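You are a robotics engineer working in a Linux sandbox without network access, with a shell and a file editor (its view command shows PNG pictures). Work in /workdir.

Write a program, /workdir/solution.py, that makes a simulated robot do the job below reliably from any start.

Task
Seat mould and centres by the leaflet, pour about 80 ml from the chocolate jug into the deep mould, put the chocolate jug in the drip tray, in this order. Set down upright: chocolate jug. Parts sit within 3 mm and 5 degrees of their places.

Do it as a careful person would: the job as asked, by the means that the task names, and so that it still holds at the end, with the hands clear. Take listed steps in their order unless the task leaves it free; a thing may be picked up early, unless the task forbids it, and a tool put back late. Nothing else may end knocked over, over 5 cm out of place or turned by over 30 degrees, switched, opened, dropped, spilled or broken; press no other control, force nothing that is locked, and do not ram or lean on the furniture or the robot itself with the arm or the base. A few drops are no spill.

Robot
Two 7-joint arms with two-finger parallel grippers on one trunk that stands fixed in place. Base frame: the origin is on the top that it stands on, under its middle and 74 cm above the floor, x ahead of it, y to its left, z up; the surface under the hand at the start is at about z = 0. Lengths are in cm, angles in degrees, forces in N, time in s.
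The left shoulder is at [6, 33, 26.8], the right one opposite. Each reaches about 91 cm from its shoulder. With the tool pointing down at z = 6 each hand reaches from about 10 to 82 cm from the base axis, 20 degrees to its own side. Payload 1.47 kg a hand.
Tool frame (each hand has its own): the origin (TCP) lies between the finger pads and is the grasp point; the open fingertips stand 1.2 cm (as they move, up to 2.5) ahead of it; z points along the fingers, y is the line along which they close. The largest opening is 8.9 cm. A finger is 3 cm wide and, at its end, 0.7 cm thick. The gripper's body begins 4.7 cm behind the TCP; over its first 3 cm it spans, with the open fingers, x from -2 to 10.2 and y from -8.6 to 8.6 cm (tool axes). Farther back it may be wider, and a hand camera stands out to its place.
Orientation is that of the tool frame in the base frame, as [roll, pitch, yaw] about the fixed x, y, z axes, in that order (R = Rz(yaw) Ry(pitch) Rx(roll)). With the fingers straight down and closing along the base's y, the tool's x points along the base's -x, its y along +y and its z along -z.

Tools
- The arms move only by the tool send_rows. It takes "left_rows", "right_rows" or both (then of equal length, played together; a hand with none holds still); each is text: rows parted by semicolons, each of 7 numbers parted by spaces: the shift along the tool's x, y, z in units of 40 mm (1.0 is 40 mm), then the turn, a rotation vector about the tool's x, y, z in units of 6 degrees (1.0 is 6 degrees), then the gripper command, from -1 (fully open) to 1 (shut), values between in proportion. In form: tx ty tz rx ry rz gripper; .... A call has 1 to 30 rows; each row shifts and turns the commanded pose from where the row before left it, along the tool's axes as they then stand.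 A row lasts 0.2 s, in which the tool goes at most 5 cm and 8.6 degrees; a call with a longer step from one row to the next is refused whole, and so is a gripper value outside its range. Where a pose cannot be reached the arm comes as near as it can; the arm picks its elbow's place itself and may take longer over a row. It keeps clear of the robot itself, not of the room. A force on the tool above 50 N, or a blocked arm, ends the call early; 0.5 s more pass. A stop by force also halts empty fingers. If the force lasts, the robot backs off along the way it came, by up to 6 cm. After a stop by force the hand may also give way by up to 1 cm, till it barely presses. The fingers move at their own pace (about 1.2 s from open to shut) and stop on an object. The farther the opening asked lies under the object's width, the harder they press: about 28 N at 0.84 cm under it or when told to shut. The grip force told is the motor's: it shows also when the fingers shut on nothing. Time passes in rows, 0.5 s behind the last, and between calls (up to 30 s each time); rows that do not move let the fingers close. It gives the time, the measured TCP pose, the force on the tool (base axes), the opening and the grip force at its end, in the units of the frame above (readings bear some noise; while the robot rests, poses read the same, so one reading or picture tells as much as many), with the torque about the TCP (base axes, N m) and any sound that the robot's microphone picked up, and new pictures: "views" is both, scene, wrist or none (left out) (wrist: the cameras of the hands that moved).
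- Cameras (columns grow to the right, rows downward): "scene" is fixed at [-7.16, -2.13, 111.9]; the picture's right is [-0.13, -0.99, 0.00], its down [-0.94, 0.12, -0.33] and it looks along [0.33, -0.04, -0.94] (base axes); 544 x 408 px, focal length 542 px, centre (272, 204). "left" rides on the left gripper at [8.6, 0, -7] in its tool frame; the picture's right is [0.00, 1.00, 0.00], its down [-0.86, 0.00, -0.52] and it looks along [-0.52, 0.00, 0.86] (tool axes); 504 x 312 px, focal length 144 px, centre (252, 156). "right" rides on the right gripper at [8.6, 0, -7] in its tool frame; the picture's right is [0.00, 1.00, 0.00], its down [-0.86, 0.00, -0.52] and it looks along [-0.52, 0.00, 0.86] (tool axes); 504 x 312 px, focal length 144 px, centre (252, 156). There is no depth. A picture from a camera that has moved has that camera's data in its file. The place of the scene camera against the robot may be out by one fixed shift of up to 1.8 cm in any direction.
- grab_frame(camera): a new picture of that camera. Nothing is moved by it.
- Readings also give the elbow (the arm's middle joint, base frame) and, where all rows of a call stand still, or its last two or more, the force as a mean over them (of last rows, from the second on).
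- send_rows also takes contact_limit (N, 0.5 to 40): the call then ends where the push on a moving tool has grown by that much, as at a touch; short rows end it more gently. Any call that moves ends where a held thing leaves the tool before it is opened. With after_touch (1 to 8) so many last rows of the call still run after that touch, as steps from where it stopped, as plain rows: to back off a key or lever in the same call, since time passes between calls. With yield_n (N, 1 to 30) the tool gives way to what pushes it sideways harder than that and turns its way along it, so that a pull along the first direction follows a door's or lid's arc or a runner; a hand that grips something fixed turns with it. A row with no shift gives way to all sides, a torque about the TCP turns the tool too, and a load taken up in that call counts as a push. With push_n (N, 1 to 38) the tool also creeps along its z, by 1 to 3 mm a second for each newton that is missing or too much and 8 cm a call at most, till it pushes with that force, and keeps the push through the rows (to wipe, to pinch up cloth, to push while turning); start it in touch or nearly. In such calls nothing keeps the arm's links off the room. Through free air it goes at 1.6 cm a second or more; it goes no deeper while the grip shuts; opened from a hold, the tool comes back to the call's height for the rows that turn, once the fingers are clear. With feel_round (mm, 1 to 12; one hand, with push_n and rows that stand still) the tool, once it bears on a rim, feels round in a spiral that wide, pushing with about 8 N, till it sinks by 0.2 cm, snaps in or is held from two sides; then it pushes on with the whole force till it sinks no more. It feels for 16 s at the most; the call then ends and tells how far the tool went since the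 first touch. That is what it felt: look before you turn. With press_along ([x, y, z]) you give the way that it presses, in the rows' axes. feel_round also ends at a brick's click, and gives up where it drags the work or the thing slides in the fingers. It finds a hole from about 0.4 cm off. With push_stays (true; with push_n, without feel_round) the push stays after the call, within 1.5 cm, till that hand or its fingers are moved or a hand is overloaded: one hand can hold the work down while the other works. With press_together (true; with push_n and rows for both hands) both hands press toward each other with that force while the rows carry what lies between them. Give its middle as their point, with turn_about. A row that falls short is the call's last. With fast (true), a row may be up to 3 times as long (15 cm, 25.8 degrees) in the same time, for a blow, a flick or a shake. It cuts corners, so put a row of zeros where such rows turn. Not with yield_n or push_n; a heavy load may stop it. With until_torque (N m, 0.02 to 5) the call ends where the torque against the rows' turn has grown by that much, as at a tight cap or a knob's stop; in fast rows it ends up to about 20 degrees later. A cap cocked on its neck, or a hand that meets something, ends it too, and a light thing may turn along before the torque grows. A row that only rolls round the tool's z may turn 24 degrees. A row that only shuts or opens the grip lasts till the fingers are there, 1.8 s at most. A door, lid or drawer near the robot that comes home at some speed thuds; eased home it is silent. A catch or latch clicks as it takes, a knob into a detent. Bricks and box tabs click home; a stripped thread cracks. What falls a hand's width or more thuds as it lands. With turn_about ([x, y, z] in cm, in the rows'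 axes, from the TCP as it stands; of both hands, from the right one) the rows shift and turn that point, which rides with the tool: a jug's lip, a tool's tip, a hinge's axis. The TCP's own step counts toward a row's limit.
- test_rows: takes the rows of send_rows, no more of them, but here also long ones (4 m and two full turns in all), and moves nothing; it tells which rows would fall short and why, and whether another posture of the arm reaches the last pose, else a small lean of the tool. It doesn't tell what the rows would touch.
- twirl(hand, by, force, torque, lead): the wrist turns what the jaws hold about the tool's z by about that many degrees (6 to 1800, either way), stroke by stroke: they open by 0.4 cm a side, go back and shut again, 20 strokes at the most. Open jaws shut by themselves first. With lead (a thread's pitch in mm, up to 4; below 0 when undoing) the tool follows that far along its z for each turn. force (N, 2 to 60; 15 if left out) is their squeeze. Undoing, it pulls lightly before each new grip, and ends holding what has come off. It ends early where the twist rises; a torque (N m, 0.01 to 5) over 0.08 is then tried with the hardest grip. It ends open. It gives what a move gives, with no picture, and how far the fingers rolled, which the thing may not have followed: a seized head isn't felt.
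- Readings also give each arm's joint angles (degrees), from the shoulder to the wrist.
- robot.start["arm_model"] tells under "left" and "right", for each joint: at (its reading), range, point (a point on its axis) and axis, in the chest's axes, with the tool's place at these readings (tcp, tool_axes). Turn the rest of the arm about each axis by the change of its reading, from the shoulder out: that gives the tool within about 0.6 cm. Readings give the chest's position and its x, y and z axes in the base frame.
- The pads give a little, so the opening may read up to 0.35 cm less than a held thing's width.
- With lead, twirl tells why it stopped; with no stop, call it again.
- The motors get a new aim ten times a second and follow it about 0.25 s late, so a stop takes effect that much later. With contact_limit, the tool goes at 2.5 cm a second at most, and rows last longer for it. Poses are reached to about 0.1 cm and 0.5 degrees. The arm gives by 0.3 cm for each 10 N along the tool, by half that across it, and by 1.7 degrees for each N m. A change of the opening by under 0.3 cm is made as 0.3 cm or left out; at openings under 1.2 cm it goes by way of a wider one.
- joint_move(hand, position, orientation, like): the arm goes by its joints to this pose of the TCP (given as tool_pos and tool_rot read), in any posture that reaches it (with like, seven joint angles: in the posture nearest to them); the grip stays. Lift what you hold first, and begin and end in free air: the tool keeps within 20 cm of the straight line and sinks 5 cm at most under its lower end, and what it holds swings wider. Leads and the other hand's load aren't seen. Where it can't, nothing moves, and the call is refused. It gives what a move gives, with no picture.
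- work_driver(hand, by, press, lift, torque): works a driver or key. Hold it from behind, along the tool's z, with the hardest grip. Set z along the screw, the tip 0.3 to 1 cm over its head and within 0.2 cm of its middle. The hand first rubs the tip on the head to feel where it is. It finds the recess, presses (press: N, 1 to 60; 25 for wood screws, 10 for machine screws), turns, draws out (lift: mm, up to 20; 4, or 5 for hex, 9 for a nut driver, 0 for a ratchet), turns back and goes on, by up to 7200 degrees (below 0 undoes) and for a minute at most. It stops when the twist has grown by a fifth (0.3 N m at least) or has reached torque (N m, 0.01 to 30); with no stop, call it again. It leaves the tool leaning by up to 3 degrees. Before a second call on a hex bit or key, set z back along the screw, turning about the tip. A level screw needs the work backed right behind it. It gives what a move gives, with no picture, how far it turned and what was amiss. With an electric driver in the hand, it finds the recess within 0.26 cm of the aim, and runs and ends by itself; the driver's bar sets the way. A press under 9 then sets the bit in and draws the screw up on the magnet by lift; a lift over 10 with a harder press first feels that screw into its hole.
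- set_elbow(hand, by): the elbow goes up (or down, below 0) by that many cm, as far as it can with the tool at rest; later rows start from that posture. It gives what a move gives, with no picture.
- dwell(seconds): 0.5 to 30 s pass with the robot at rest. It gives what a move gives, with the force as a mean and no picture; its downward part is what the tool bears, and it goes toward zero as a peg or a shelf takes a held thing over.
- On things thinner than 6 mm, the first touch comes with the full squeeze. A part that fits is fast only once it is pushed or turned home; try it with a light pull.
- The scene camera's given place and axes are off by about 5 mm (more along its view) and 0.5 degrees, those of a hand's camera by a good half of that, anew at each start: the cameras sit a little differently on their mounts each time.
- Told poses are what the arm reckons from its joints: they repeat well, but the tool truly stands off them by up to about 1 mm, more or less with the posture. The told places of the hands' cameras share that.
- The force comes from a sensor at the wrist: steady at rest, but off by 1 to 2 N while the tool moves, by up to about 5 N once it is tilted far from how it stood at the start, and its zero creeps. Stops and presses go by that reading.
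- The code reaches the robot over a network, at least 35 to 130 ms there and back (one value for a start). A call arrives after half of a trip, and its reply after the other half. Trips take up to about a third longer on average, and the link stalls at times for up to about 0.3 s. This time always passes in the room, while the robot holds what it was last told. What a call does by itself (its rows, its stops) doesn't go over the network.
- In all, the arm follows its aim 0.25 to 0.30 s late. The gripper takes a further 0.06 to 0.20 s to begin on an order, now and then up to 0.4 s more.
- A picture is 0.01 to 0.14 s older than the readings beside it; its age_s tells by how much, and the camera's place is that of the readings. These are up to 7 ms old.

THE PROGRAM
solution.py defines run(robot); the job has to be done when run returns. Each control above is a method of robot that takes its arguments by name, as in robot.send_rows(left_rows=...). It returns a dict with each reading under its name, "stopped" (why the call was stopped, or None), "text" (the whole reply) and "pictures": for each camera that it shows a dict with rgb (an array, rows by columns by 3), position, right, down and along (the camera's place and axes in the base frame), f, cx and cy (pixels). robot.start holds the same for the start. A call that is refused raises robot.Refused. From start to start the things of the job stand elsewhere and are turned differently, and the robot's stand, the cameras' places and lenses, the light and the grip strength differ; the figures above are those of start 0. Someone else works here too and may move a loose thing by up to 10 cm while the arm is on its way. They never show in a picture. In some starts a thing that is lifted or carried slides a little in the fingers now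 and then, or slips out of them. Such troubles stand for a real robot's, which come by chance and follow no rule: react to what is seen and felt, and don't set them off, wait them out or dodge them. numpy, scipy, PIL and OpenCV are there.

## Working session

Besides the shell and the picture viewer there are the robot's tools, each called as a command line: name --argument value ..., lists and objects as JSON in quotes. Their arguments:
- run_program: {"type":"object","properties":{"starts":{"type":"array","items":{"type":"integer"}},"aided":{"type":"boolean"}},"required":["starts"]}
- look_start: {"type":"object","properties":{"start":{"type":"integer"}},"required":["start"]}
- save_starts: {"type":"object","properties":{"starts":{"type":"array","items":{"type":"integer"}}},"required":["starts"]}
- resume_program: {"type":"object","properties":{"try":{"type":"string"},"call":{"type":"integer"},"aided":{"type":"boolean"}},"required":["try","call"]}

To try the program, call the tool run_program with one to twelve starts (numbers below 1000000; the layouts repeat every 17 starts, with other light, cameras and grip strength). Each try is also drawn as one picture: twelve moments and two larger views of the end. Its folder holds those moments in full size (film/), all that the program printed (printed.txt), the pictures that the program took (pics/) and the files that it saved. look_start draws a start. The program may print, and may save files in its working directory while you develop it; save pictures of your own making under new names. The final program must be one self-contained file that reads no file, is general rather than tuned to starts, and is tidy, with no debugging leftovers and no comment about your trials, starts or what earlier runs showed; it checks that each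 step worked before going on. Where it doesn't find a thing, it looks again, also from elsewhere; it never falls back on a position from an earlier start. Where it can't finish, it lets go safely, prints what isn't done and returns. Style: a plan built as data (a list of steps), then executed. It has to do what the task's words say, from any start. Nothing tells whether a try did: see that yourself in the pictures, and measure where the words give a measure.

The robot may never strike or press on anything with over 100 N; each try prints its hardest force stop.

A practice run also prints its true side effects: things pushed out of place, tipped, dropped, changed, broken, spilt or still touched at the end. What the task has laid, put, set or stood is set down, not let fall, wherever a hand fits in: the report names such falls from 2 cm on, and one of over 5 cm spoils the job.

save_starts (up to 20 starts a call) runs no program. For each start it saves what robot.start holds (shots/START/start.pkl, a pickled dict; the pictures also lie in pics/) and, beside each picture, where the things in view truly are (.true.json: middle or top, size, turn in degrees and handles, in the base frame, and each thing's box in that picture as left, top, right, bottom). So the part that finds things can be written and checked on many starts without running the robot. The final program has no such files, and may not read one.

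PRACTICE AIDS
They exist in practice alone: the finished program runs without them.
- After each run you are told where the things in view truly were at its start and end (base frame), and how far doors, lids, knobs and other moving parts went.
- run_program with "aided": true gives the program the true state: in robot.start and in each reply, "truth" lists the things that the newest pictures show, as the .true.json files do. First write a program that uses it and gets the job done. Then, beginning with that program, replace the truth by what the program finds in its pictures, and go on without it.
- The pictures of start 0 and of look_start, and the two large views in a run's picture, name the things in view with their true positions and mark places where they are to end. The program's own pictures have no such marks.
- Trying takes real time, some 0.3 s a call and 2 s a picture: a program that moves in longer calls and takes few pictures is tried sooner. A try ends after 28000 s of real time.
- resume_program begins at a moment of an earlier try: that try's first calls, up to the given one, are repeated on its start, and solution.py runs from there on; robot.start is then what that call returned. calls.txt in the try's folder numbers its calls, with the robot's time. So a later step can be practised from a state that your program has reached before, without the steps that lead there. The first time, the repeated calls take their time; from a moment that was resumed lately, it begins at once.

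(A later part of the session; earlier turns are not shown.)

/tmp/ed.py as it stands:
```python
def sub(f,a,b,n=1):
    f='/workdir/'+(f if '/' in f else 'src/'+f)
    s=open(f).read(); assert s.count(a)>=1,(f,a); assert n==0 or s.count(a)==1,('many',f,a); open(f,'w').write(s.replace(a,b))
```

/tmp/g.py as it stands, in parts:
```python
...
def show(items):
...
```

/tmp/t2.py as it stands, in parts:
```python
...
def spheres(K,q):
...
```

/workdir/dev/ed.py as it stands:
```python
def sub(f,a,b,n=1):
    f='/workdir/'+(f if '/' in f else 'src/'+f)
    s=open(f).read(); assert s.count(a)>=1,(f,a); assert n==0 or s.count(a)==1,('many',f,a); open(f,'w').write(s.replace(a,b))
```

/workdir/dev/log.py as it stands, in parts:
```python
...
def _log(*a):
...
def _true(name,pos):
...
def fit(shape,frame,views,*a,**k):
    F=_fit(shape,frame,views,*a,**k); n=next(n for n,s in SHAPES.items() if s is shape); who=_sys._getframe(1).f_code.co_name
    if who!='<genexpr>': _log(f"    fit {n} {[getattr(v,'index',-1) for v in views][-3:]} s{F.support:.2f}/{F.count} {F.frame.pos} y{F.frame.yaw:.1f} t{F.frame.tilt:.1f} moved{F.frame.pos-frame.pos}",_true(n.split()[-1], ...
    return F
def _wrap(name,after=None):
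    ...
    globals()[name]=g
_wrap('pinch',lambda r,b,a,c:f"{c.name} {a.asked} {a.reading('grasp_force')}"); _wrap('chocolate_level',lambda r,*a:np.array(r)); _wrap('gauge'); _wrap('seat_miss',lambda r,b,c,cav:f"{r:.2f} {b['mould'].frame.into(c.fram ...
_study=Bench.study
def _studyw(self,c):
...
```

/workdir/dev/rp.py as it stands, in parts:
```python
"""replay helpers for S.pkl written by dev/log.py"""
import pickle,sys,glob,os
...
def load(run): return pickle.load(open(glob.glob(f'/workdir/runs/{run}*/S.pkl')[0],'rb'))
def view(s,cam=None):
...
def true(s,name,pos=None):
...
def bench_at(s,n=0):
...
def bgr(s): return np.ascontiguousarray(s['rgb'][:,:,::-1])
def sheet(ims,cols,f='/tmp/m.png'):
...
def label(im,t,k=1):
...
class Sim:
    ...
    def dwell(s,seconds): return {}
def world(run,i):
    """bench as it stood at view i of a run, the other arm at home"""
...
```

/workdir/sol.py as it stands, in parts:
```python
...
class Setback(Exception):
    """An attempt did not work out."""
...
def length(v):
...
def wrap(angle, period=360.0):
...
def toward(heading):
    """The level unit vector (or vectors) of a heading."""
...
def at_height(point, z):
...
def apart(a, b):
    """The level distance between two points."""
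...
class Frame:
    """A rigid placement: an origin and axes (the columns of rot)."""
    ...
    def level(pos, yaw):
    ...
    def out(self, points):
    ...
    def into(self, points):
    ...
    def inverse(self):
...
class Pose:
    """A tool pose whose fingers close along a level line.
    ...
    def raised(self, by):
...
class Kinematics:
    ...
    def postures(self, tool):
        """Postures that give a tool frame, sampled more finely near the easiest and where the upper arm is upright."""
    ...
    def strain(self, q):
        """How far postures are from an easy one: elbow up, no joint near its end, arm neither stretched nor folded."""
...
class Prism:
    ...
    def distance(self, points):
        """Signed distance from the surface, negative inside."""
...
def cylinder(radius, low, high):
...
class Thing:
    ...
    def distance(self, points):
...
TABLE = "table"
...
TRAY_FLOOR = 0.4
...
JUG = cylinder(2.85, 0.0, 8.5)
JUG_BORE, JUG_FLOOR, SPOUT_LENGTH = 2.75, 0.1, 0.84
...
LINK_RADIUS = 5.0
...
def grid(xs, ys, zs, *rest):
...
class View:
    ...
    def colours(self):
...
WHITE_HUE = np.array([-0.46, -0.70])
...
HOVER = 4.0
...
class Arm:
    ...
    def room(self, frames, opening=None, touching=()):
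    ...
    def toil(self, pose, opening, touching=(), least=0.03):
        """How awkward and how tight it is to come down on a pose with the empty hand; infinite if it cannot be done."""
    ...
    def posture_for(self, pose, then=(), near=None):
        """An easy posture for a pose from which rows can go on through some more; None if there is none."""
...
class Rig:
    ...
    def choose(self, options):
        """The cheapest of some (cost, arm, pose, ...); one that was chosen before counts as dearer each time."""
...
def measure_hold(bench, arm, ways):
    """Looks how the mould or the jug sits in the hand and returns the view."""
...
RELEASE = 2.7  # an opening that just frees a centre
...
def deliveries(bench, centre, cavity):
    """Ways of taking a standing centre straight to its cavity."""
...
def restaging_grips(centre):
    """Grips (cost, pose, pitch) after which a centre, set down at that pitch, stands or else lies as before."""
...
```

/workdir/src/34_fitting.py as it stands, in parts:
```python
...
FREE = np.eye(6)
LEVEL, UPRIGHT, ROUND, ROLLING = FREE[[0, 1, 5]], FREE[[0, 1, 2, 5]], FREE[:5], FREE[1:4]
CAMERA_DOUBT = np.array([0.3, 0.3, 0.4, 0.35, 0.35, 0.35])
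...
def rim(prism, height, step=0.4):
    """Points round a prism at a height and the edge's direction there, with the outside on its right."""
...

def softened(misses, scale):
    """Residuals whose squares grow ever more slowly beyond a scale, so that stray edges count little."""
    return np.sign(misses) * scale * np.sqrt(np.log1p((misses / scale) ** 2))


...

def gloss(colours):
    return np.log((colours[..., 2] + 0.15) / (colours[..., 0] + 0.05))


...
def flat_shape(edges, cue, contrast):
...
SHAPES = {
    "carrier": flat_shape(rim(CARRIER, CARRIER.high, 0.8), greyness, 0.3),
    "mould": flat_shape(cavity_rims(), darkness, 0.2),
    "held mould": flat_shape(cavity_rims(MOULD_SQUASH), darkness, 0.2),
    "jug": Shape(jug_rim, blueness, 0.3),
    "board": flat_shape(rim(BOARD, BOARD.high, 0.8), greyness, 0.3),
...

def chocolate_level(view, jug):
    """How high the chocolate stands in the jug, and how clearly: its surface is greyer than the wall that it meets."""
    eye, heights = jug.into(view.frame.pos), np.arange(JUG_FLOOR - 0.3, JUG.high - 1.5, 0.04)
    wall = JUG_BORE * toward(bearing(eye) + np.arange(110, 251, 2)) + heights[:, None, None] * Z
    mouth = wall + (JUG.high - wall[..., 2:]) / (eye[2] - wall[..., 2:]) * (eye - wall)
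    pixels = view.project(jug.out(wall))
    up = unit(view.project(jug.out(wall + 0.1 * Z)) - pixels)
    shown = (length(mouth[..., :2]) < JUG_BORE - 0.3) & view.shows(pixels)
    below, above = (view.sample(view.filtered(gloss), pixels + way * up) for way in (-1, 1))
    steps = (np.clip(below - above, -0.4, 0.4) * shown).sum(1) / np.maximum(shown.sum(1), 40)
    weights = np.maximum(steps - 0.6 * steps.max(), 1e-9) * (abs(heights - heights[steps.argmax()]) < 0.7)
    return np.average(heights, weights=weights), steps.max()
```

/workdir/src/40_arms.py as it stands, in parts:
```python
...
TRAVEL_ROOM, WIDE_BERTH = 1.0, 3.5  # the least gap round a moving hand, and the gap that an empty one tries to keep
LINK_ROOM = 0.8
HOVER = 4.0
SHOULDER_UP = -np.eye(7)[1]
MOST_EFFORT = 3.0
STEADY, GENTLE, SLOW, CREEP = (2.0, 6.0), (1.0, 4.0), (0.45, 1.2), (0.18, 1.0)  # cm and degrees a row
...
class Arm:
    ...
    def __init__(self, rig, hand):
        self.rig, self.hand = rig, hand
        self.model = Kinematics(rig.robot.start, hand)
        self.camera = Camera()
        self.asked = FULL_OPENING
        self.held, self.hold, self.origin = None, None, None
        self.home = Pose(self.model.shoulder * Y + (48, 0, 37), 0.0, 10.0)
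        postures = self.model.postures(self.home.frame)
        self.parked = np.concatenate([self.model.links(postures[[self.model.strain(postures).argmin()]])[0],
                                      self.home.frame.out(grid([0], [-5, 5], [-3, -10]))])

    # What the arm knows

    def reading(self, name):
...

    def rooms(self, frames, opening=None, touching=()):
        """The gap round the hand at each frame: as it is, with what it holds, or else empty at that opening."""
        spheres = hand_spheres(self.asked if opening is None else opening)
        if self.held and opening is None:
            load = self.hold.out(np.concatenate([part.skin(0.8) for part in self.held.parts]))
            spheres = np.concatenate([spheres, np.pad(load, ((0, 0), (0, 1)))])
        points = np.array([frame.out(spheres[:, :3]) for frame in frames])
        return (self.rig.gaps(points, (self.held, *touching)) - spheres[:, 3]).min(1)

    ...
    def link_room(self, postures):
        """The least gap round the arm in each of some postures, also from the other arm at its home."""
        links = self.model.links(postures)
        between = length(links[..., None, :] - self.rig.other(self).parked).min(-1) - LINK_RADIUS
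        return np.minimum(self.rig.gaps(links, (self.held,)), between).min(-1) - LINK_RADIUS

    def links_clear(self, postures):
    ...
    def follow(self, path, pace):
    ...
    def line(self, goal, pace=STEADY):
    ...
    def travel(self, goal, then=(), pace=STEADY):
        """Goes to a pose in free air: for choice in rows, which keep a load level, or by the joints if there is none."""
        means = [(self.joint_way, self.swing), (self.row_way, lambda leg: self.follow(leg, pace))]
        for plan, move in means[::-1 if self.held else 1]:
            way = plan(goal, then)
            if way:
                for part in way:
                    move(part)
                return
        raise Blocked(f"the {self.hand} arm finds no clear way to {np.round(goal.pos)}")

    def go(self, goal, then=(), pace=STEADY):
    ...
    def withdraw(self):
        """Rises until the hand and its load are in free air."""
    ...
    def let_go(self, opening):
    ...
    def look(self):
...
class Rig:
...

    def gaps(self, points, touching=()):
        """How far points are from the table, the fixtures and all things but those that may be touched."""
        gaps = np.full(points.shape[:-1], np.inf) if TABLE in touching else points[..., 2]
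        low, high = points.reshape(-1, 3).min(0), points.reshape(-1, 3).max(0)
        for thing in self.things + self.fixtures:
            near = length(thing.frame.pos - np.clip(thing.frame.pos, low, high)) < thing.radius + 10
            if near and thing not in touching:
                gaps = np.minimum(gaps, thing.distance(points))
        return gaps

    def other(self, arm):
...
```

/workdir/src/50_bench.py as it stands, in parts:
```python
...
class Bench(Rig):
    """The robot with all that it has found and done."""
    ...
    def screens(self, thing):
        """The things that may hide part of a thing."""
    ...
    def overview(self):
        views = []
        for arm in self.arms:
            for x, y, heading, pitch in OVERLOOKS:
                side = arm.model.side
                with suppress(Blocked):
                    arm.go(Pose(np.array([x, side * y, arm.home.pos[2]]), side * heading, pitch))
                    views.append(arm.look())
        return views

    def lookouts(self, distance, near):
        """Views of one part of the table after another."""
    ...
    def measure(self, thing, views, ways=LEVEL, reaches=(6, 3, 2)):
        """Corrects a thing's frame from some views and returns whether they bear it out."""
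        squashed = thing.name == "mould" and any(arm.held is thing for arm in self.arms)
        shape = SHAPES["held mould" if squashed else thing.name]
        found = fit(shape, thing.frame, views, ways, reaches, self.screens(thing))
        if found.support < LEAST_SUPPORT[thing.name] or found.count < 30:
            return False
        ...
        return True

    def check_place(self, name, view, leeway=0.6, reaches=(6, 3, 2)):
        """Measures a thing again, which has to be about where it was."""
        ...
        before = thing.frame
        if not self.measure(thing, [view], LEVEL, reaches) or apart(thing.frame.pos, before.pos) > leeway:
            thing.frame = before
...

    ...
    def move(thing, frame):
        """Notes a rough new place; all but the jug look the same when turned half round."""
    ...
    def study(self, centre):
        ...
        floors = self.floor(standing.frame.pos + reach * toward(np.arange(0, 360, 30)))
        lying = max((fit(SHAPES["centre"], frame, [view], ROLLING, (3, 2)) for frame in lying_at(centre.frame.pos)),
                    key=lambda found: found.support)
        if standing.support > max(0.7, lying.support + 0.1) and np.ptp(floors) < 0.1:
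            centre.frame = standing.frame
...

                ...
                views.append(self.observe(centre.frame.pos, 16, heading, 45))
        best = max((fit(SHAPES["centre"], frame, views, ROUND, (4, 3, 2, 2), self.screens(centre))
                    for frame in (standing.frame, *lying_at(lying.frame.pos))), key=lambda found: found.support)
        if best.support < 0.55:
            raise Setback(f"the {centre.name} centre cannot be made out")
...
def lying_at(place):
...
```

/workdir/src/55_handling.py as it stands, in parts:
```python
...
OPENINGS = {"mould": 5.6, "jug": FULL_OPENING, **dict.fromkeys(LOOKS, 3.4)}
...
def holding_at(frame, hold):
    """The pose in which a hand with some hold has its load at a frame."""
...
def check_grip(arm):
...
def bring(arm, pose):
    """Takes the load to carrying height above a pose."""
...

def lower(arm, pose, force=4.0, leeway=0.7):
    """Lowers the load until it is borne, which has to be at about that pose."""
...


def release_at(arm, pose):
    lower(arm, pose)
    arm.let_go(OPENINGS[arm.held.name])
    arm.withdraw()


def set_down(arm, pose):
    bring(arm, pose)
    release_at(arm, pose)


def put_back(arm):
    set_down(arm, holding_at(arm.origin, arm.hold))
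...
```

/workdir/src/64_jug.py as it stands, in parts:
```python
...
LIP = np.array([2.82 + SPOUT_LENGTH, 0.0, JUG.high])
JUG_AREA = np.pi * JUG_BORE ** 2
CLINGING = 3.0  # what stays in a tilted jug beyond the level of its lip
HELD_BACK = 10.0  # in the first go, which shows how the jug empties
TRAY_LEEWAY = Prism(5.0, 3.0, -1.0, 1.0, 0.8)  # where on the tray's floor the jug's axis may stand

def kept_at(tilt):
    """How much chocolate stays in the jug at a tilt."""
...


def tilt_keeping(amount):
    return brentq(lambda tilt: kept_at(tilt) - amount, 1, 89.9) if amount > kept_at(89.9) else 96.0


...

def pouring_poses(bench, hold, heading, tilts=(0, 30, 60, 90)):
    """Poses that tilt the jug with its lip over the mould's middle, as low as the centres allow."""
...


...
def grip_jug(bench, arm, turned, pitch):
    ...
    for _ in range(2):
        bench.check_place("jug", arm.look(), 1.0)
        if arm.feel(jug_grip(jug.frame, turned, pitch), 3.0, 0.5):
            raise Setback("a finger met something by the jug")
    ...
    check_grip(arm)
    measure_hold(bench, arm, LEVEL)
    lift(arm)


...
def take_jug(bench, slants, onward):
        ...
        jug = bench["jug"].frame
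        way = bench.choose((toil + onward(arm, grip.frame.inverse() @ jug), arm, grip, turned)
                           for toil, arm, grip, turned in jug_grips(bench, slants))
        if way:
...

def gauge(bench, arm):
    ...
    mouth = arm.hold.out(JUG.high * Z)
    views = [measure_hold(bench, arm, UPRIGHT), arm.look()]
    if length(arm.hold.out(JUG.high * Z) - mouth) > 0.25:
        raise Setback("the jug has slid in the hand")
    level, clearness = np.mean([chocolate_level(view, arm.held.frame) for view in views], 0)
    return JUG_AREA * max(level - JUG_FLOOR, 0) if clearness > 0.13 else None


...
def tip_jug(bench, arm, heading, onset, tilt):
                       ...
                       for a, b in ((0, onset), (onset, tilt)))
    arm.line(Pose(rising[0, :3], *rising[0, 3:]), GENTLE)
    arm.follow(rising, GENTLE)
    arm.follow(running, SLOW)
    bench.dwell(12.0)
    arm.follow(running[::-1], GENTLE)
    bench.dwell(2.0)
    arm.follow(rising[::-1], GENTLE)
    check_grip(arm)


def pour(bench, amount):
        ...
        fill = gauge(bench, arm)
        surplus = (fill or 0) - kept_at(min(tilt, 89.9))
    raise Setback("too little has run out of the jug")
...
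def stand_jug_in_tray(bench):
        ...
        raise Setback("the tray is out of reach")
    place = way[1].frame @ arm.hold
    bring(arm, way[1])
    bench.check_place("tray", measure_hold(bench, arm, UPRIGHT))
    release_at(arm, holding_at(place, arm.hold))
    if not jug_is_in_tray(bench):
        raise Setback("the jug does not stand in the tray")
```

```bash
cd /workdir; awk '/STEP pour/,0' runs/027_start212/log.txt | grep -v "grip<" | cut -c1-190 | awk '$1>839' | grep -v "joint\|dwell" | head -60; grep dwell runs/027_start212/log.txt | tail -14 | cut -c1-100; ./py - <<'E'
from rp import *
S=load('027_start212')
ids=[i for i,s in enumerate(S) if i>=117 and ('jug' in s['tag'] or 'tray' in s['tag'] or 'locate' in s['tag'])]
print([(i,S[i]['tag']) for i in ids])
sheet([label(bgr(S[i]),i) for i in (119,121,123,133,134,135,136,137,138)],3)
E
```

```text
 839.1   #469 look 126 measure_hold<grip_jug<turn_jug
 839.1     fit jug [126] s0.78/73 [ 62.92 -14.98   0.15] y-178.0 t0.0 moved[-0.04  0.07  0.  ] true [ 64.6 -14.9   4.3] y3.0 t0 d[-1.68 -0.08]
 841.1   #470 send_ r [ 62.87 -15.11  10.69] h3 p0 q o5.56 g27.6 F[0.2, -0.1, -0.9]   play<follow<line
 847.8   #471 send_ r [ 62.94 -15.14  10.7 ] h-111 p-0 q o5.56 g27.6 F[0.4, 0.0, -0.9]   play<follow<<lambda>
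 851.2   #472 send_ r [ 62.94 -15.03  10.75] h-163 p0 q o5.56 g27.6 F[0.3, -0.1, -1.0]   play<follow<<lambda>
 855.1   #473 send_ r [ 63.05 -14.93   6.71] h-163 p-0 q o5.56 g27.6 F[0.1, -0.3, 0.5] stopped in row 16 (right hand): TOUCH  play<feel<lower
 859.0   #475 send_ r [ 63.   -14.98  13.76] h-163 p-0 q o8.88 g0.0 F[0.2, 0.0, -0.1]   play<follow<line
 863.2   #477 look 127 observe<locate<take_jug
 863.2     fit jug [127] s0.93/160 [ 62.99 -14.92   0.18] y13.7 t0.0 moved[-0.15  0.11  0.  ] true [ 61.3 -15.5   4.3] y-162.0 t0 d[1.69 0.58]
 869.9   #481 look 128 grip_jug<take_jug<pour
 869.9     fit jug [128] s0.94/160 [ 62.95 -15.     0.18] y18.7 t0.0 moved[-0.05 -0.08  0.  ] true [ 61.3 -15.5   4.3] y-162.0 t0 d[1.65 0.5 ]
 874.5   #482 send_ r [ 62.92 -15.09   6.74] h19 p45 q o8.88 g0.1 F[0.1, -0.5, -0.8]   play<feel<grip_jug
 874.5   #483 look 129 grip_jug<take_jug<pour
 874.5     fit jug [129] s0.84/150 [ 62.99 -15.02   0.18] y8.3 t0.0 moved[ 0.04 -0.03  0.  ] true [ 61.3 -15.5   4.3] y-162.0 t0 d[1.69 0.48]
 877.5   #484 send_ r [ 63.06 -15.02   6.6 ] h9 p45 q o8.88 g0.1 F[0.1, -0.5, -0.8]   play<feel<grip_jug
 879.6   #486 look 130 measure_hold<grip_jug<take_jug
 879.6     fit jug [130] s0.80/70 [ 63.02 -14.91   0.18] y19.5 t0.0 moved[0.03 0.12 0.  ] true [ 61.3 -15.4   4.3] y-162.0 t0 d[1.72 0.49]
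 881.7   #487 send_ r [ 63.01 -15.01  10.66] h8 p45 q o5.67 g27.4 F[0.0, -0.3, -2.1]   play<follow<line
 887.9   #488 send_ r [47.38 -2.11 10.67] h4 p45 q o5.67 g26.4 F[0.0, -0.4, -1.9]   play<follow<<lambda>
 890.5   #490 look 131 measure_hold<gauge<g
 890.5     fit jug [131] s0.85/69 [47.31 -2.01  4.08] y13.8 t0.1 moved[-0.05  0.   -0.11] true [45.6 -2.6  8.2] y-166.0 t0 d[1.71 0.59]
 890.5   #491 look 132 gauge<g<pour
 890.5     chocolate_level [0.18 0.26]
 890.5     chocolate_level [0.2  0.26]
 890.5     gauge 2.1481637910852025
 890.5 STEP stand the jug in the drip tray (call 491)
 897.8   #492 send_ r [75.09 -8.46 10.77] h2 p45 q o5.67 g27.3 F[-0.2, -0.4, -1.9]   play<follow<<lambda>
 901.7   #493 send_ r [ 89.47 -11.55  10.73] h5 p45 q o5.65 g25.8 F[-0.5, -0.2, -2.2]   play<follow<<lambda>
 901.7   #494 look 133 measure_hold<stand_jug_in_tray<carry_out
 901.7     fit jug [133] s0.50/57 [ 89.6  -11.42   4.86] y0.7 t0.1 moved[0.2  0.05 0.72] true [ 87.6 -12.    8.3] y-169.0 t0 d[2.   0.58]
 901.7     fit tray [133] s1.00/28 [ 90.85 -10.96   0.  ] y28.3 t0.0 moved[-0.05  0.22  0.  ] true [ 90.9 -11.1   0.4] y29.0 tNone d[-0.05  0.14]
 901.7 SETBACK the tray is not where it was
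 908.1   #495 send_ r [ 62.79 -15.26  10.19] h13 p45 q o5.65 g26.2 F[0.1, -0.6, -2.0]   play<follow<<lambda>
 911.5   #496 send_ r [ 62.9 -15.2   6.6] h13 p45 q o5.65 g26.1 F[-0.2, -0.5, -0.4] stopped in row 14 (right hand): TOUCH  play<feel<lower
 915.6   #498 send_ r [ 62.84 -15.15  14.63] h13 p45 q o8.84 g0.0 F[-0.2, -0.7, -1.2]   play<follow<line
 917.6   #500 look 134 observe<locate<jug_is_in_tray
 917.6     fit jug [134] s0.83/160 [ 62.76 -15.09   0.73] y14.6 t0.0 moved[-0.24 -0.06  0.  ] true [ 61.  -15.7   4.3] y-161.0 t0 d[1.76 0.61]
 917.6     fit tray [134] s0.00/0 [ 90.9  -11.18   0.  ] y28.4 t0.0 moved[0. 0. 0.] true [ 90.9 -11.1   0.4] y29.0 tNone d[-0.   -0.08]
 919.9   #502 look 135 observe<locate<stand_jug_in_tray
 919.9     fit tray [135] s1.00/80 [ 90.91 -11.14   0.  ] y28.4 t0.0 moved[0.01 0.04 0.  ] true [ 90.9 -11.1   0.4] y29.0 tNone d[ 0.01 -0.04]
 922.1   #504 look 136 observe<locate<take_jug
 922.1     fit jug [136] s0.84/160 [ 62.73 -15.12   0.73] y15.7 t0.0 moved[-0.02 -0.03  0.  ] true [ 61.  -15.7   4.3] y-161.0 t0 d[1.73 0.58]
 929.6   #508 look 137 grip_jug<take_jug<stand_jug_in_tray
 929.6     fit jug [137] s0.84/160 [ 62.73 -15.15   0.73] y-1.5 t0.0 moved[-0.   -0.03  0.  ] true [ 61.  -15.7   4.3] y-161.0 t0 d[1.73 0.55]
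 934.2   #509 send_ r [ 62.63 -15.35   7.24] h-1 p45 q o8.84 g0.0 F[-0.1, -0.4, -1.2]   play<feel<grip_jug
 934.2   #510 look 138 grip_jug<take_jug<stand_jug_in_tray
 934.2     fit jug [138] s0.20/144 [ 62.69 -15.     0.73] y35.7 t0.0 moved[-0.04  0.15  0.  ] true [ 61.  -15.7   4.3] y-161.0 t0 d[1.69 0.7 ]
 934.2 SETBACK the jug is not where it was
 937.0   #511 send_ r [ 62.67 -15.35  15.32] h-1 p45 q o8.84 g0.0 F[-0.2, -0.7, -1.2]   play<follow<line
 941.2   #515 look 139 observe<locate<jug_is_in_tray
 941.2     fit jug [139] s0.84/160 [ 62.73 -15.1    0.73] y15.6 t0.0 moved[-0.    0.06  0.  ] true [ 61.  -15.7   4.3] y-161.0 t0 d[1.73 0.6 ]
 941.2     fit tray [139] s0.00/0 [ 90.91 -11.14   0.  ] y28.4 t0.0 moved[0. 0. 0.] true [ 90.9 -11.1   0.4] y29.0 tNone d[ 0.01 -0.04]
 943.6   #517 look 140 observe<locate<stand_jug_in_tray
 943.6     fit tray [140] s1.00/80 [ 90.92 -11.18   0.  ] y28.4 t0.0 moved[ 0.01 -0.05  0.  ] true [ 90.9 -11.1   0.4] y29.0 tNone d[ 0.02 -0.08]
 945.8   #519 look 141 observe<locate<take_jug
 945.8     fit jug [141] s0.84/160 [ 62.71 -15.09   0.73] y15.3 t0.0 moved[-0.02  0.    0.  ] true [ 61.  -15.7   4.3] y-161.0 t0 d[1.71 0.61]
 954.6   #523 look 142 grip_jug<take_jug<stand_jug_in_tray
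 954.6     fit jug [142] s0.83/160 [ 62.76 -15.15   0.73] y-1.6 t0.0 moved[ 0.05 -0.06  0.  ] true [ 61.  -15.7   4.3] y-161.0 t0 d[1.76 0.55]
 959.2   #524 send_ r [ 62.85 -15.26   7.25] h-2 p45 q o8.84 g0.1 F[0.0, -0.7, -1.2]   play<feel<grip_jug
 959.2   #525 look 143 grip_jug<take_jug<stand_jug_in_tray
 439.5   #260 dwell r [56.89  4.17  4.73] h-21 p-0 q o2.04 g2.6 F[0.2, 0.0, 0.3]   
 466.4   #280 dwell r [28.92  7.97  4.75] h10 p-0 q o2.04 g2.6 F[0.1, 0.1, 0.3]   
 495.8   #299 dwell r [21.38 17.35  3.89] h24 p-0 q o1.99 g1.7 F[0.3, -0.1, 0.3]   
 526.5   #318 dwell r [24.13 25.1   3.92] h9 p-0 q o1.99 g1.2 F[0.2, -0.2, 0.6]   
 560.7   #343 dwell r [12.92 18.    3.89] h9 p-0 q o1.99 g2.2 F[0.2, 0.0, 1.3]   
 674.0   #403 dwell r [47.18 -2.05 10.79] h14 p45 q o5.56 g27.6 F[0.0, -0.5, -2.6]   
 697.4   #411 dwell r [48.36 -1.68  8.4 ] h16 p-34 q o5.56 g27.4 F[0.4, 0.7, -1.0]   
 702.3   #413 dwell r [47.27 -2.04 10.55] h16 p-7 q o5.56 g27.3 F[0.6, 0.1, -1.2]   
 708.4   #415 dwell r [47.36 -1.98 10.64] h17 p45 q o5.56 g27.9 F[0.0, -0.5, -1.9]   
 729.9   #422 dwell r [48.51 -1.77  7.92] h16 p-38 q o5.56 g26.7 F[0.5, 0.1, -1.2]   
 733.9   #424 dwell r [47.95 -1.91  9.09] h16 p-26 q o5.56 g27.2 F[0.4, 0.2, -1.0]   
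 741.0   #426 dwell r [47.37 -2.05 10.63] h16 p45 q o5.56 g27.7 F[0.0, -0.7, -1.9]   
 765.1   #433 dwell r [48.82 -1.74  8.52] h15 p-47 q o5.56 g26.7 F[0.5, 0.3, -1.1]   
 890.5   #489 dwell r [47.38 -2.1  10.67] h4 p45 q o5.67 g26.8 F[-0.1, -0.4, -2.1]   
[(117, 'observe<locate<pour'), (118, 'observe<locate<pour'), (119, 'observe<locate<take_jug'), (120, 'grip_jug<turn_jug<take_jug'), (121, 'grip_jug<turn_jug<take_jug'), (122, 'measure_hold<grip_jug<turn_jug'), (123, 'observe<locate<take_jug'), (124, 'grip_jug<turn_jug<take_jug'), (125, 'grip_jug<turn_jug<take_jug'), (126, 'measure_hold<grip_jug<turn_jug'), (127, 'observe<locate<take_jug'), (128, 'grip_jug<take_jug<pour'), (129, 'grip_jug<take_jug<pour'), (130, 'measure_hold<grip_jug<take_jug'), (133, 'measure_hold<stand_jug_in_tray<carry_out'), (134, 'observe<locate<jug_is_in_tray'), (135, 'observe<locate<stand_jug_in_tray'), (136, 'observe<locate<take_jug'), (137, 'grip_jug<take_jug<stand_jug_in_tray'), (138, 'grip_jug<take_jug<stand_jug_in_tray'), (139, 'observe<locate<jug_is_in_tray'), (140, 'observe<locate<stand_jug_in_tray'), (141, 'observe<locate<take_jug'), (142, 'grip_jug<take_jug<stand_jug_in_tray'), (143, 'grip_jug<take_jug<stand_jug_in_tray'), (144, 'observe<locate<jug_is_in_tray'), (145, 'observe<locate<stand_jug_in_tray'), (146, 'observe<locate<take_jug'), (147, 'grip_jug<take_jug<stand_jug_in_tray'), (148, 'grip_jug<take_jug<stand_jug_in_tray'), (149, 'observe<locate<jug_is_in_tray'), (150, 'observe<locate<stand_jug_in_tray'), (151, 'observe<locate<take_jug'), (152, 'grip_jug<take_jug<stand_jug_in_tray'), (153, 'grip_jug<take_jug<stand_jug_in_tray'), (154, 'observe<locate<jug_is_in_tray'), (155, 'observe<locate<stand_jug_in_tray'), (156, 'observe<locate<take_jug'), (157, 'grip_jug<take_jug<stand_jug_in_tray'),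 (158, 'grip_jug<take_jug<stand_jug_in_tray')]
```

View /tmp/m.png

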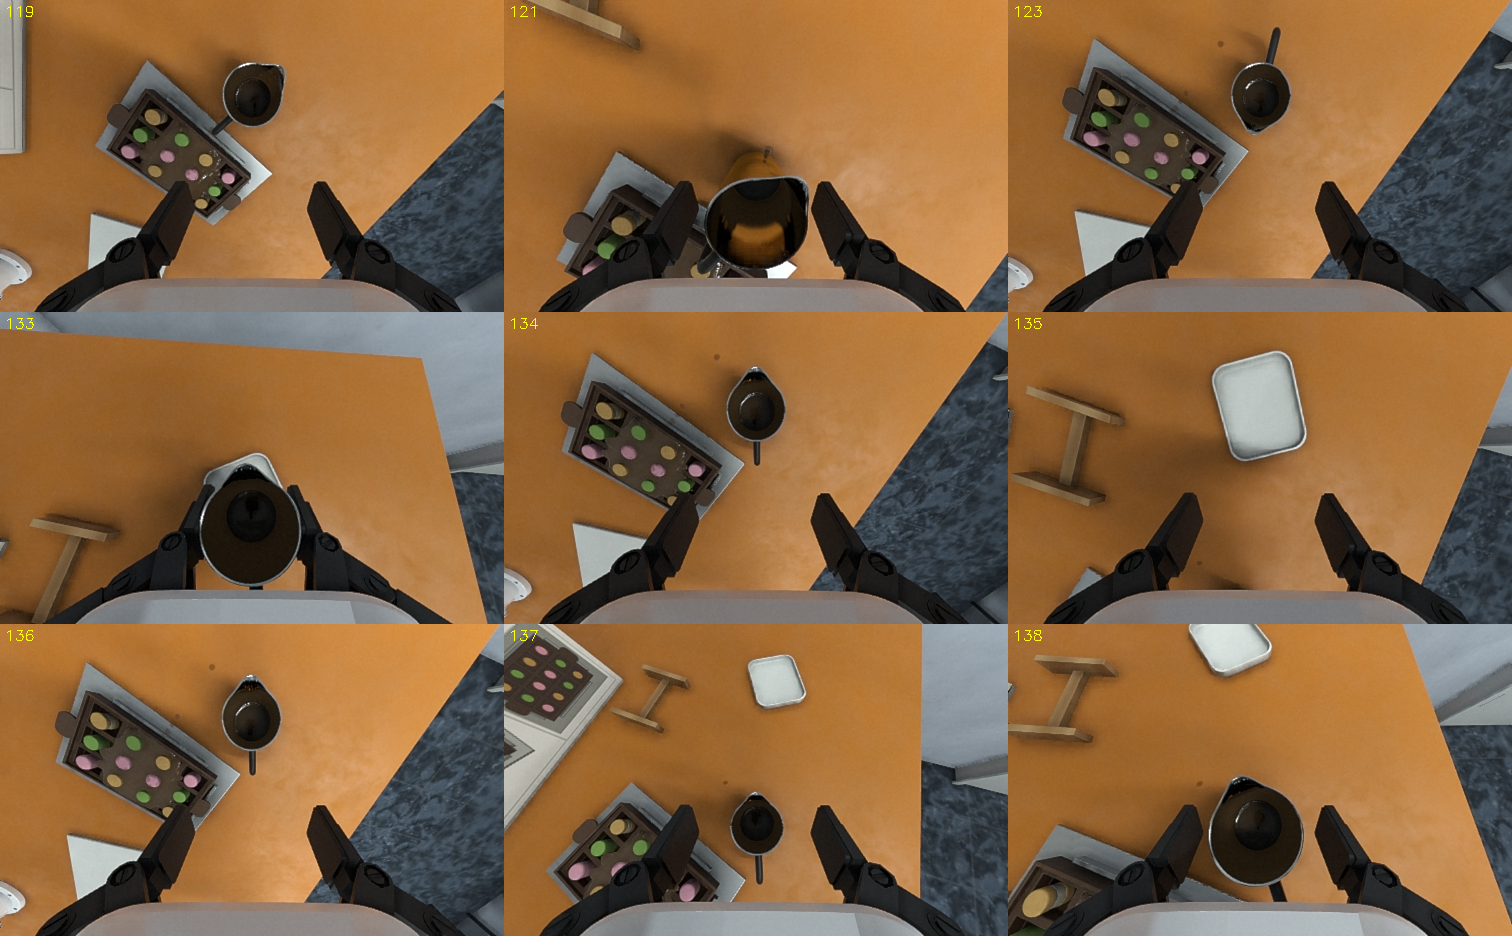

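```bash
cd /workdir
./py - <<'E'
from ed import sub
A='40_arms.py'
sub(A,'''        postures = self.model.postures(self.home.frame)
        self.parked = np.concatenate([self.model.links(postures[[self.model.strain(postures).argmin()]])[0],
                                      self.home.frame.out(grid([0], [-5, 5], [-3, -10]))])
''','''        postures = self.model.postures(self.home.frame)
        links = self.model.links(postures[[self.model.strain(postures).argmin()]])[0]
        housing = self.model.shoulder - SHOULDER_BULGE * self.model.side * Y
        self.parked = np.vstack([links, np.linspace(housing, links[0], 7)[:-1], (housing + self.model.shoulder) / 2,
                                 self.home.frame.out(grid([0], [-5, 5], [-3, -10]))])
''')
sub(A,'''LINK_ROOM = 0.8
''','''LINK_ROOM = 0.8
SHOULDER_BULGE, PARKED_RADIUS = 8.7, 6.4
''')
sub(A,'''    def rooms(self, frames, opening=None, touching=()):''','''    def gaps(self, points, touching=()):
        """How far points are from everything but the load and what may be touched, with the other arm at its home."""
        between = length(points[..., None, :] - self.rig.other(self).parked).min(-1) - PARKED_RADIUS
        return np.minimum(self.rig.gaps(points, (self.held, *touching)), between)

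    def rooms(self, frames, opening=None, touching=()):''')
sub(A,'''return (self.rig.gaps(points, (self.held, *touching)) - spheres[:, 3]).min(1)''','''return (self.gaps(points, touching) - spheres[:, 3]).min(1)''')
sub(A,'''        """The least gap round the arm in each of some postures, also from the other arm at its home."""
        links = self.model.links(postures)
        between = length(links[..., None, :] - self.rig.other(self).parked).min(-1) - LINK_RADIUS
        return np.minimum(self.rig.gaps(links, (self.held,)), between).min(-1) - LINK_RADIUS
''','''        """The least gap round the arm in each of some postures."""
        return self.gaps(self.model.links(postures)).min(-1) - LINK_RADIUS
''')
sub(A,'''            if way:
                for part in way:
                    move(part)
                return
''','''            if way:
                with suppress(Blocked):
                    for part in way:
                        move(part)
                    return
''')
F='34_fitting.py'
s=open('src/'+F).read()
a=s.index('def chocolate_level')
s=s[:a]+'''def chocolate_level(view, jug):
    """How high the chocolate stands in the jug, from the size of its surface; None if that does not show."""
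    eye, (points, directions) = jug.into(view.frame.pos), rim(cylinder(JUG_BORE, 0, 0), 0, 0.15)
    levels = []
    for height in np.arange(0.5, JUG.high - 2, 0.75):
        mouth = points + (JUG.high - height) / (eye[2] - height) * (eye - height * Z - points)
        shown = length(mouth[:, :2]) < JUG_BORE - 0.3
        shape = flat_shape((points[shown], directions[shown]), lack_of_brown, 0.045)
        found = fit(shape, jug @ Frame.level(height * Z, 0), [view], FREE[:3], (4, 2.5, 2))
        middle = jug.into(found.frame.pos)
        if found.support > 0.5 and found.count > 25 and length(middle[:2]) < 0.4 and abs(middle[2] - height) < 0.8:
            levels.append((found.support, middle[2]))
    return max(levels)[1] if levels else None
'''
s=s.replace('''def gloss(colours):
    return np.log((colours[..., 2] + 0.15) / (colours[..., 0] + 0.05))
''','''def lack_of_brown(colours):
    """Blind to white glints."""
    return colours[..., 2] * np.exp(WHITE_HUE.sum()) - colours[..., 0]
''').replace('LEVEL, UPRIGHT, ROUND, ROLLING = FREE[[0, 1, 5]], FREE[[0, 1, 2, 5]], FREE[:5], FREE[1:4]','LEVEL, SHIFTS, ROUND, ROLLING = FREE[[0, 1, 5]], FREE[:3], FREE[:5], FREE[1:4]').replace('[view], FREE[:3], (4','[view], SHIFTS, (4')
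open('src/'+F,'w').write(s)
J='64_jug.py'
sub(J,'CLINGING = 3.0','CLINGING = 8.0'); sub(J,'HELD_BACK = 10.0','HELD_BACK = 8.0')
sub(J,'''    return brentq(lambda tilt: kept_at(tilt) - amount, 1, 89.9) if amount > kept_at(89.9) else 96.0''','''    return brentq(lambda tilt: kept_at(tilt) - amount, 1, MOST_TILT) if amount > kept_at(MOST_TILT) else MOST_TILT''')
sub(J,'''JUG_AREA =''','''MOST_TILT = 89.9
JUG_AREA =''')
sub(J,'tilts=(0, 30, 60, 90)','tilts=(0, 30, 60, MOST_TILT)')
sub(J,'''    views = [measure_hold(bench, arm, UPRIGHT), arm.look()]
''','''    views = [measure_hold(bench, arm, SHIFTS), arm.look()]
''')
sub(J,'''    level, clearness = np.mean([chocolate_level(view, arm.held.frame) for view in views], 0)
    return JUG_AREA * max(level - JUG_FLOOR, 0) if clearness > 0.13 else None
''','''    levels = [level for level in (chocolate_level(view, arm.held.frame) for view in views) if level is not None]
    return JUG_AREA * max(np.mean(levels) - JUG_FLOOR, 0) if levels else None
''')
sub(J,'''    arm.line(Pose(rising[0, :3], *rising[0, 3:]), GENTLE)
    arm.follow(rising, GENTLE)
    arm.follow(running, SLOW)
    bench.dwell(12.0)
    arm.follow(running[::-1], GENTLE)
    bench.dwell(2.0)
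    arm.follow(rising[::-1], GENTLE)
    check_grip(arm)
''','''    upright = Pose(rising[0, :3], *rising[0, 3:])
    arm.line(upright, GENTLE)
    try:
        arm.follow(rising, GENTLE)
        arm.follow(running, SLOW)
        bench.dwell(12.0)
        arm.follow(running[::-1], GENTLE)
        bench.dwell(2.0)
        arm.follow(rising[::-1], GENTLE)
    except Setback:
        arm.line(upright, GENTLE)
        raise
    check_grip(arm)
''')
sub(J,'kept_at(min(tilt, 89.9))','kept_at(tilt)')
sub(J,'''    place = way[1].frame @ arm.hold
    bring(arm, way[1])
    bench.check_place("tray", measure_hold(bench, arm, UPRIGHT))
    release_at(arm, holding_at(place, arm.hold))
''','''    set_down(arm, way[1])
''')
sub(J,'''        bench.check_place("jug", arm.look(), 1.0)
''','''        bench.check_place("jug", arm.look(), SHIFTS[:2], 1.0)
''')
sub(J,'''    measure_hold(bench, arm, LEVEL)
''','''    measure_hold(bench, arm, SHIFTS[:2])
''')
H='55_handling.py'
sub(H,'''def release_at(arm, pose):
    lower(arm, pose)
    arm.let_go(OPENINGS[arm.held.name])
    arm.withdraw()


def set_down(arm, pose):
    bring(arm, pose)
    release_at(arm, pose)
''','''def set_down(arm, pose):
    bring(arm, pose)
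    lower(arm, pose)
    arm.let_go(OPENINGS[arm.held.name])
    arm.withdraw()
''')
sub(H,'force=4.0, leeway=0.7','force=4.0, leeway=0.8')
B='50_bench.py'
sub(B,'''    def check_place(self, name, view, leeway=0.6, reaches=(6, 3, 2)):''','''    def check_place(self, name, view, ways=LEVEL, leeway=0.6, reaches=(6, 3, 2)):''')
sub(B,'''self.measure(thing, [view], LEVEL, reaches) or apart''','''self.measure(thing, [view], ways, reaches) or apart''')
sub(B,'''        found = fit(shape, thing.frame, views, ways, reaches, self.screens(thing))
''','''        found = best_of(fit(shape, thing.frame, views, ways, some, self.screens(thing)) for some in (reaches, (3, 2)))
''')
sub(B,'''                    return view
        raise Setback(f"the {name} cannot be made out")
''','''                    if name == "jug":
                        self.orient_jug(view)
                    return view
        raise Setback(f"the {name} cannot be made out")

    def orient_jug(self, view):
        """Measures the jug anew, on the table or in the tray, with its spout wherever that fits best."""
        jug = self["jug"]
        place = at_height(jug.frame.pos, TRAY_FLOOR * (self["tray"].distance(jug.frame.pos) < 0.5))
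        place = fit(SHAPES["jug"], Frame.level(place, jug.frame.yaw), [view], SHIFTS[:2], (4, 2)).frame.pos
        jug.frame = best_of(fit(SHAPES["jug"], Frame.level(place, yaw), [view], LEVEL, (3, 2))
                            for yaw in range(0, 360, 12)).frame
''')
sub(B,'''        lying = max((fit(SHAPES["centre"], frame, [view], ROLLING, (3, 2)) for frame in lying_at(centre.frame.pos)),
                    key=lambda found: found.support)
''','''        lying = best_of(fit(SHAPES["centre"], frame, [view], ROLLING, (3, 2)) for frame in lying_at(centre.frame.pos))
''')
sub(B,'''        best = max((fit(SHAPES["centre"], frame, views, ROUND, (4, 3, 2, 2), self.screens(centre))
                    for frame in (standing.frame, *lying_at(lying.frame.pos))), key=lambda found: found.support)
''','''        best = best_of(fit(SHAPES["centre"], frame, views, ROUND, (4, 3, 2, 2), self.screens(centre))
                       for frame in (standing.frame, *lying_at(lying.frame.pos)))
''')
sub(F,'''def softened(''','''def best_of(fits):
    return max(fits, key=lambda found: found.support)


def softened(''')
sub('dev/log.py',"_wrap('chocolate_level',lambda r,*a:np.array(r))","_wrap('chocolate_level')")
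sub('dev/log.py',"""n=next(n for n,s in SHAPES.items() if s is shape); who=_sys._getframe(1).f_code.co_name
    if who!='<genexpr>': _log(""","""n=next((n for n,s in SHAPES.items() if s is shape),None); who=_sys._getframe(1).f_code.co_name
    if n and who!='<genexpr>': _log(""")
sub('dev/log.py',"_study=Bench.study","""_meas=Bench.measure
def _measw(self,t,views,*a,**k):
    global best_of
    keep=best_of; got=[]; f0=t.frame
    def bo(fits): got.append(keep(fits)); return got[-1]
    best_of=bo
    try: r=_meas(self,t,views,*a,**k)
    finally: best_of=keep
    F=got[-1]; _log(f"    fit {t.name} {[getattr(v,'index',-1) for v in views][-3:]} s{F.support:.2f}/{F.count} {F.frame.pos} y{F.frame.yaw:.1f} t{F.frame.tilt:.1f} moved{F.frame.pos-f0.pos}",_true(t.name,F.frame.pos)); return r
Bench.measure=_measw
_oj=Bench.orient_jug
def _ojw(self,v): _oj(self,v); f=self['jug'].frame; _log(f'    oriented {f.pos} {f.yaw:.0f}',_true('jug',f.pos))
Bench.orient_jug=_ojw
_study=Bench.study""")
E
./build.sh dev/log.py; ./py - <<'E'
from rp import *
import time
for run in ('027_start212','026_start205','027_start206','026_start204'):
  S=load(run)
  for i,s in enumerate(S):
    if 'gauge' in s['tag']:
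      j=Frame(*[x for x in s['things'] if x[0]=='jug'][0][1:]); v=view(s); t=time.time(); print(run[-3:],i,chocolate_level(v,j),round(time.time()-t,2))
    if s['tag'].startswith('observe<locate') and 'jug' in s['tag'].split('<')[2] and i<146:
      b=bench_at(s); v=view(s); tr=true(s,'jug'); p=np.array(tr['centre'])
      if apart(p,b['jug'].frame.pos)>3 or apart(v.frame.pos,p)>12: continue
      b.measure(b['jug'],[v],LEVEL,(8,5,3,2)); b['jug'].frame@=Frame.level(np.zeros(3),170); t=time.time(); b.orient_jug(v); f=b['jug'].frame
      print(run[-3:],i,'yaw err',round(wrap(f.yaw+180-tr['yaw']),1),(f.pos-p+1.8*toward(tr['yaw']))[:2],round(time.time()-t,2))
E
```

```text
212 98 yaw err -0.7 [0.06 0.01] 0.23
212 103 yaw err -127.9 [-3.05  1.9 ] 0.58
212 107 4.276088265368869 0.07
212 108 4.135953537503465 0.08
212 111 1.3216957089624866 0.07
212 112 1.2860455062141374 0.1
212 114 1.0017910528381362 0.09
212 115 0.9823920282824347 0.07
212 119 yaw err -0.6 [0.06 0.02] 0.26
212 123 yaw err 0.0 [0.12 0.05] 0.25
212 127 yaw err -0.7 [-0.03  0.02] 0.22
212 131 0.3721296021230873 0.05
212 132 0.44214813946267556 0.06
212 134 yaw err -0.5 [0.03 0.02] 0.25
212 136 yaw err -0.6 [ 0.03 -0.01] 0.23
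212 139 yaw err -0.5 [0.02 0.02] 0.25
212 141 yaw err -0.4 [0.   0.02] 0.22
212 144 yaw err -0.4 [0.03 0.01] 0.22
205 108 yaw err -0.4 [ 0.13 -0.07] 0.22
205 109 yaw err -0.4 [ 0.01 -0.07] 0.23
205 113 3.829344321356946 0.07
205 114 4.109464281007623 0.06
205 116 0.6349905975787536 0.08
205 117 0.6789578975917638 0.08
206 112 yaw err 0.8 [-0.05 -0.01] 0.31
206 114 yaw err 1.0 [-0.05 -0.02] 0.44
206 116 yaw err 0.6 [-0.08 -0.04] 0.38
206 118 yaw err 0.6 [-0.06 -0.06] 0.51
206 120 yaw err 1.2 [-0.07 -0.04] 0.43
206 122 yaw err 0.6 [-0.06 -0.03] 0.36
204 121 yaw err 0.7 [ 0.01 -0.03] 0.25
```

```bash
cd /workdir; ./py - <<'E'
from ed import sub
sub('64_jug.py','''        way = bench.choose((toil + onward(arm, grip.frame.inverse() @ jug), arm, grip, turned)
''','''        way = bench.choose((toil + onward(arm, grip.frame.inverse() @ jug) + abs(grip.pitch - 50) / 25, arm, grip, turned)
''')
E
./build.sh dev/log.py; awk '$1>488 && $1<520' runs/027_start209/log.txt | cut -c1-200; ./py - <<'E'
from rp import *
S=load('027_start209')
sheet([label(bgr(S[i]),i) for i in (83,84)],2)
b,a,s=world('027_start209',83)
c=min(b.centres,key=lambda c:apart(c.frame.pos,(1,9.1))); c.frame=Frame.level([1,9.1,1],0)
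D=[d for d in deliveries(b,c,(2,2)) if d[0]<np.inf]
for d in D: print('D',round(d[0],2),d[1].hand,d[2])
for cost,grip,pitch in restaging_grips(c):
  for arm in b.arms:
    t=arm.toil(grip,RELEASE,(c,))
    if t<np.inf: print(round(cost+t,2),arm.hand,grip.heading,grip.pitch,round(arm.room([grip.frame],RELEASE,(c,TABLE)),1),arm.posture_for(grip.raised(HOVER),[grip]))
E
```

```text
 489.7   #302 send_ r [19.55  3.62  4.75] h121 p0 q o3.4 g0.1 F[-0.6, 0.1, 0.2]   play<feel<pick_centre
 489.7   #303 look 80 see_centre_in_hand<pick_centre<deliver
 489.7     fit standing centre [80] s0.85/50 [19.57  3.55  1.8 ] y0.0 t0.0 moved[-0.01 -0.02  0.  ] true [19.6  3.6  1.8] y24.0 t0 d[-0.03 -0.05]
 491.1   #304 send_ r [19.55  3.62  4.76] h120 p0 q o2.0 g2.6 F[-0.7, 0.3, 0.4]   grip<pinch<g
 492.2   #305 dwell r [19.55  3.62  4.76] h120 p0 q o2.0 g2.6 F[-0.6, 0.2, 0.5]   
 492.2     pinch marzipan 1.93 2.6
 493.8   #306 send_ r [19.59  3.62  8.19] h121 p0 q o2.0 g3.0 F[-0.7, 0.1, 0.1]   play<follow<line
 499.0   #307 send_ r [ 54.9  -16.33   8.15] h76 p-0 q o2.0 g2.4 F[-0.6, 0.4, 0.4]   play<follow<<lambda>
 499.0   #308 look 81 see_centre_in_hand<deliver<seat_centre
 499.0     fit standing centre [81] s0.60/15 [ 54.81 -16.61   5.19] y-44.5 t0.4 moved[-0.08 -0.2   0.  ] true [ 54.9 -16.4   5.2] y-21.0 t0 d[-0.09 -0.21]
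 499.0     fit mould [81] s0.81/160 [ 47.96 -14.87   0.55] y-13.9 t0.0 moved[-0.16  0.01  0.  ] true [ 48.1 -14.9   1.5] y-14.0 t0 d[-0.14  0.03]
 502.2   #309 send_ r [ 54.6  -16.49   5.17] h76 p0 q o2.0 g2.9 F[-0.6, 0.1, 0.2]   play<feel<deliver
 503.3   #310 send_ r [ 54.74 -16.5    5.19] h76 p0 q o2.0 g2.5 F[-0.5, 0.1, 0.4]   play<follow<line
 504.4   #311 send_ r [ 54.68 -16.42   5.27] h77 p-0 q o2.0 g2.2 F[-0.5, 0.4, 0.3]   play<follow<line
 505.4   #312 send_ r [ 54.68 -16.42   5.17] h76 p-0 q o2.0 g2.0 F[-0.6, 0.3, 0.4]   play<follow<line
 506.9   #313 send_ r [ 54.67 -16.58   4.86] h76 p0 q o2.0 g2.6 F[-0.7, 0.2, 0.4]   play<feel<lower
 508.0   #314 send_ r [ 54.67 -16.58   4.86] h76 p0 q o2.67 g0.1 F[-0.7, 0.3, 0.4]   grip<let_go<deliver
 509.8   #315 send_ r [ 54.64 -16.56   8.83] h76 p0 q o2.67 g0.1 F[-0.3, 0.0, 0.2]   play<follow<line
 509.8   #316 look 82 deliver<seat_centre<carry_out
 509.8     fit mould [82] s0.78/171 [ 47.96 -14.87   0.55] y-14.0 t0.0 moved[-0.  0.  0.] true [ 48.1 -14.9   1.5] y-14.0 t0 d[-0.14  0.03]
 509.8     fit standing centre [82] s0.98/32 [ 54.6  -16.68   1.9 ] y0.0 t0.0 moved[-0.05 -0.05  0.  ] true [ 54.7 -16.6   1.9] y-21.0 t0 d[-0.1  -0.08]
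 509.8     seat_miss 0.15 [-0.03 -0.15 -0.  ]
 509.8 STEP seat a marzipan centre in row 3, place 3 (call 316)
 512.1   #317 joint r [ 57.1  -14.83  22.23] h75 p12 q[32, 4, -15, 117, 8, 44, -63] o2.67 g0.1 F[-0.6, 0.1, 0.3]   
 514.6   #318 joint r [10.29 11.06 20.73] h175 p8 q[75, -13, 6, 138, 16, 41, -106] o2.67 g0.1 F[-0.5, 0.0, 0.1]   
 515.8   #319 joint r [9.56 8.01 9.58] h175 p10 q[74, 2, 7, 139, 15, 41, -105] o2.67 g0.1 F[-0.6, 0.2, 0.4]   
 515.8   #320 look 83 observe<study<_studyw
 515.8     fit standing centre [83] s1.00/43 [0.95 9.08 1.  ] y0.0 t0.0 moved[-0.03  0.01  0.  ] true [1.  9.1 1. ] y63.0 t0 d[-0.05 -0.02]
 515.8     studied marzipan [0.95 9.08 1.  ] tilt 0 axis 0 true [1.  9.1 1. ] y63.0 t0 d[-0.05 -0.02] 12
 517.5   #321 send_ r [9.56 8.03 9.63] h175 p10 q o3.36 g0.1 F[-0.5, 0.2, 0.5]   grip<pick_centre<deliver
 517.5 SETBACK the right arm finds no clear way to [1. 9. 8.]
D 5.07 right Pose(pos=array([1.  , 9.1 , 3.84]), heading=61.00962157684995, pitch=0.0)
D 3.63 right Pose(pos=array([1.  , 9.1 , 3.84]), heading=76.00962157684995, pitch=0.0)
D 3.53 right Pose(pos=array([1.  , 9.1 , 3.84]), heading=91.00962157684995, pitch=0.0)
D 3.44 right Pose(pos=array([1.  , 9.1 , 3.84]), heading=106.00962157684995, pitch=0.0)
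3.05 right 75 0 1.6 [ 15.43  60.39  88.57 131.95 -67.91  69.74  68.  ]
3.46 right 75 0 1.6 [ 15.13  60.93  89.6  131.8  -67.72  70.83  68.  ]
3.02 right 90 0 1.7 [ 15.43  60.4   88.57 131.95 -67.91  69.74  53.  ]
3.43 right 90 0 1.7 [ 15.13  60.94  89.6  131.79 -67.73  70.84  53.  ]
3.01 right 105 0 1.2 [ 15.43  60.41  88.57 131.95 -67.92  69.75  38.  ]
3.42 right 105 0 1.2 [ 15.13  60.94  89.6  131.79 -67.73  70.85  38.  ]
2.74 right 105 -12 0.4 [ 40.78  27.22  59.84 123.64 -28.88  58.43  14.01]
3.34 right 105 -12 0.3 [ 39.97  27.2   60.94 123.23 -28.81  59.28  14.01]
2.89 right 120 -12 1.5 [ 35.16  34.07  68.51 123.37 -39.88  63.04   8.  ]
2.77 right 120 -12 1.6 [ 34.56  34.17  69.53 122.97 -39.77  63.91   8.  ]
4.91 left 210 36 1.3 [  43.26    5.02    0.38  165.92 -117.3   -39.36   13.8 ]
4.26 left 315 24 1.2 [124.56   0.37  16.55 157.09 133.85 -34.28 -42.6 ]
4.03 left 315 24 1.5 [140.05  -0.5    1.18 156.74 135.32 -35.09 -44.2 ]
4.65 left 315 36 1.7 [138.36   9.08  17.91 159.99 121.6  -43.58 -14.  ]
4.67 left 330 36 0.5 [127.92  15.5   22.15 150.2  128.94 -49.48 -14.  ]
```

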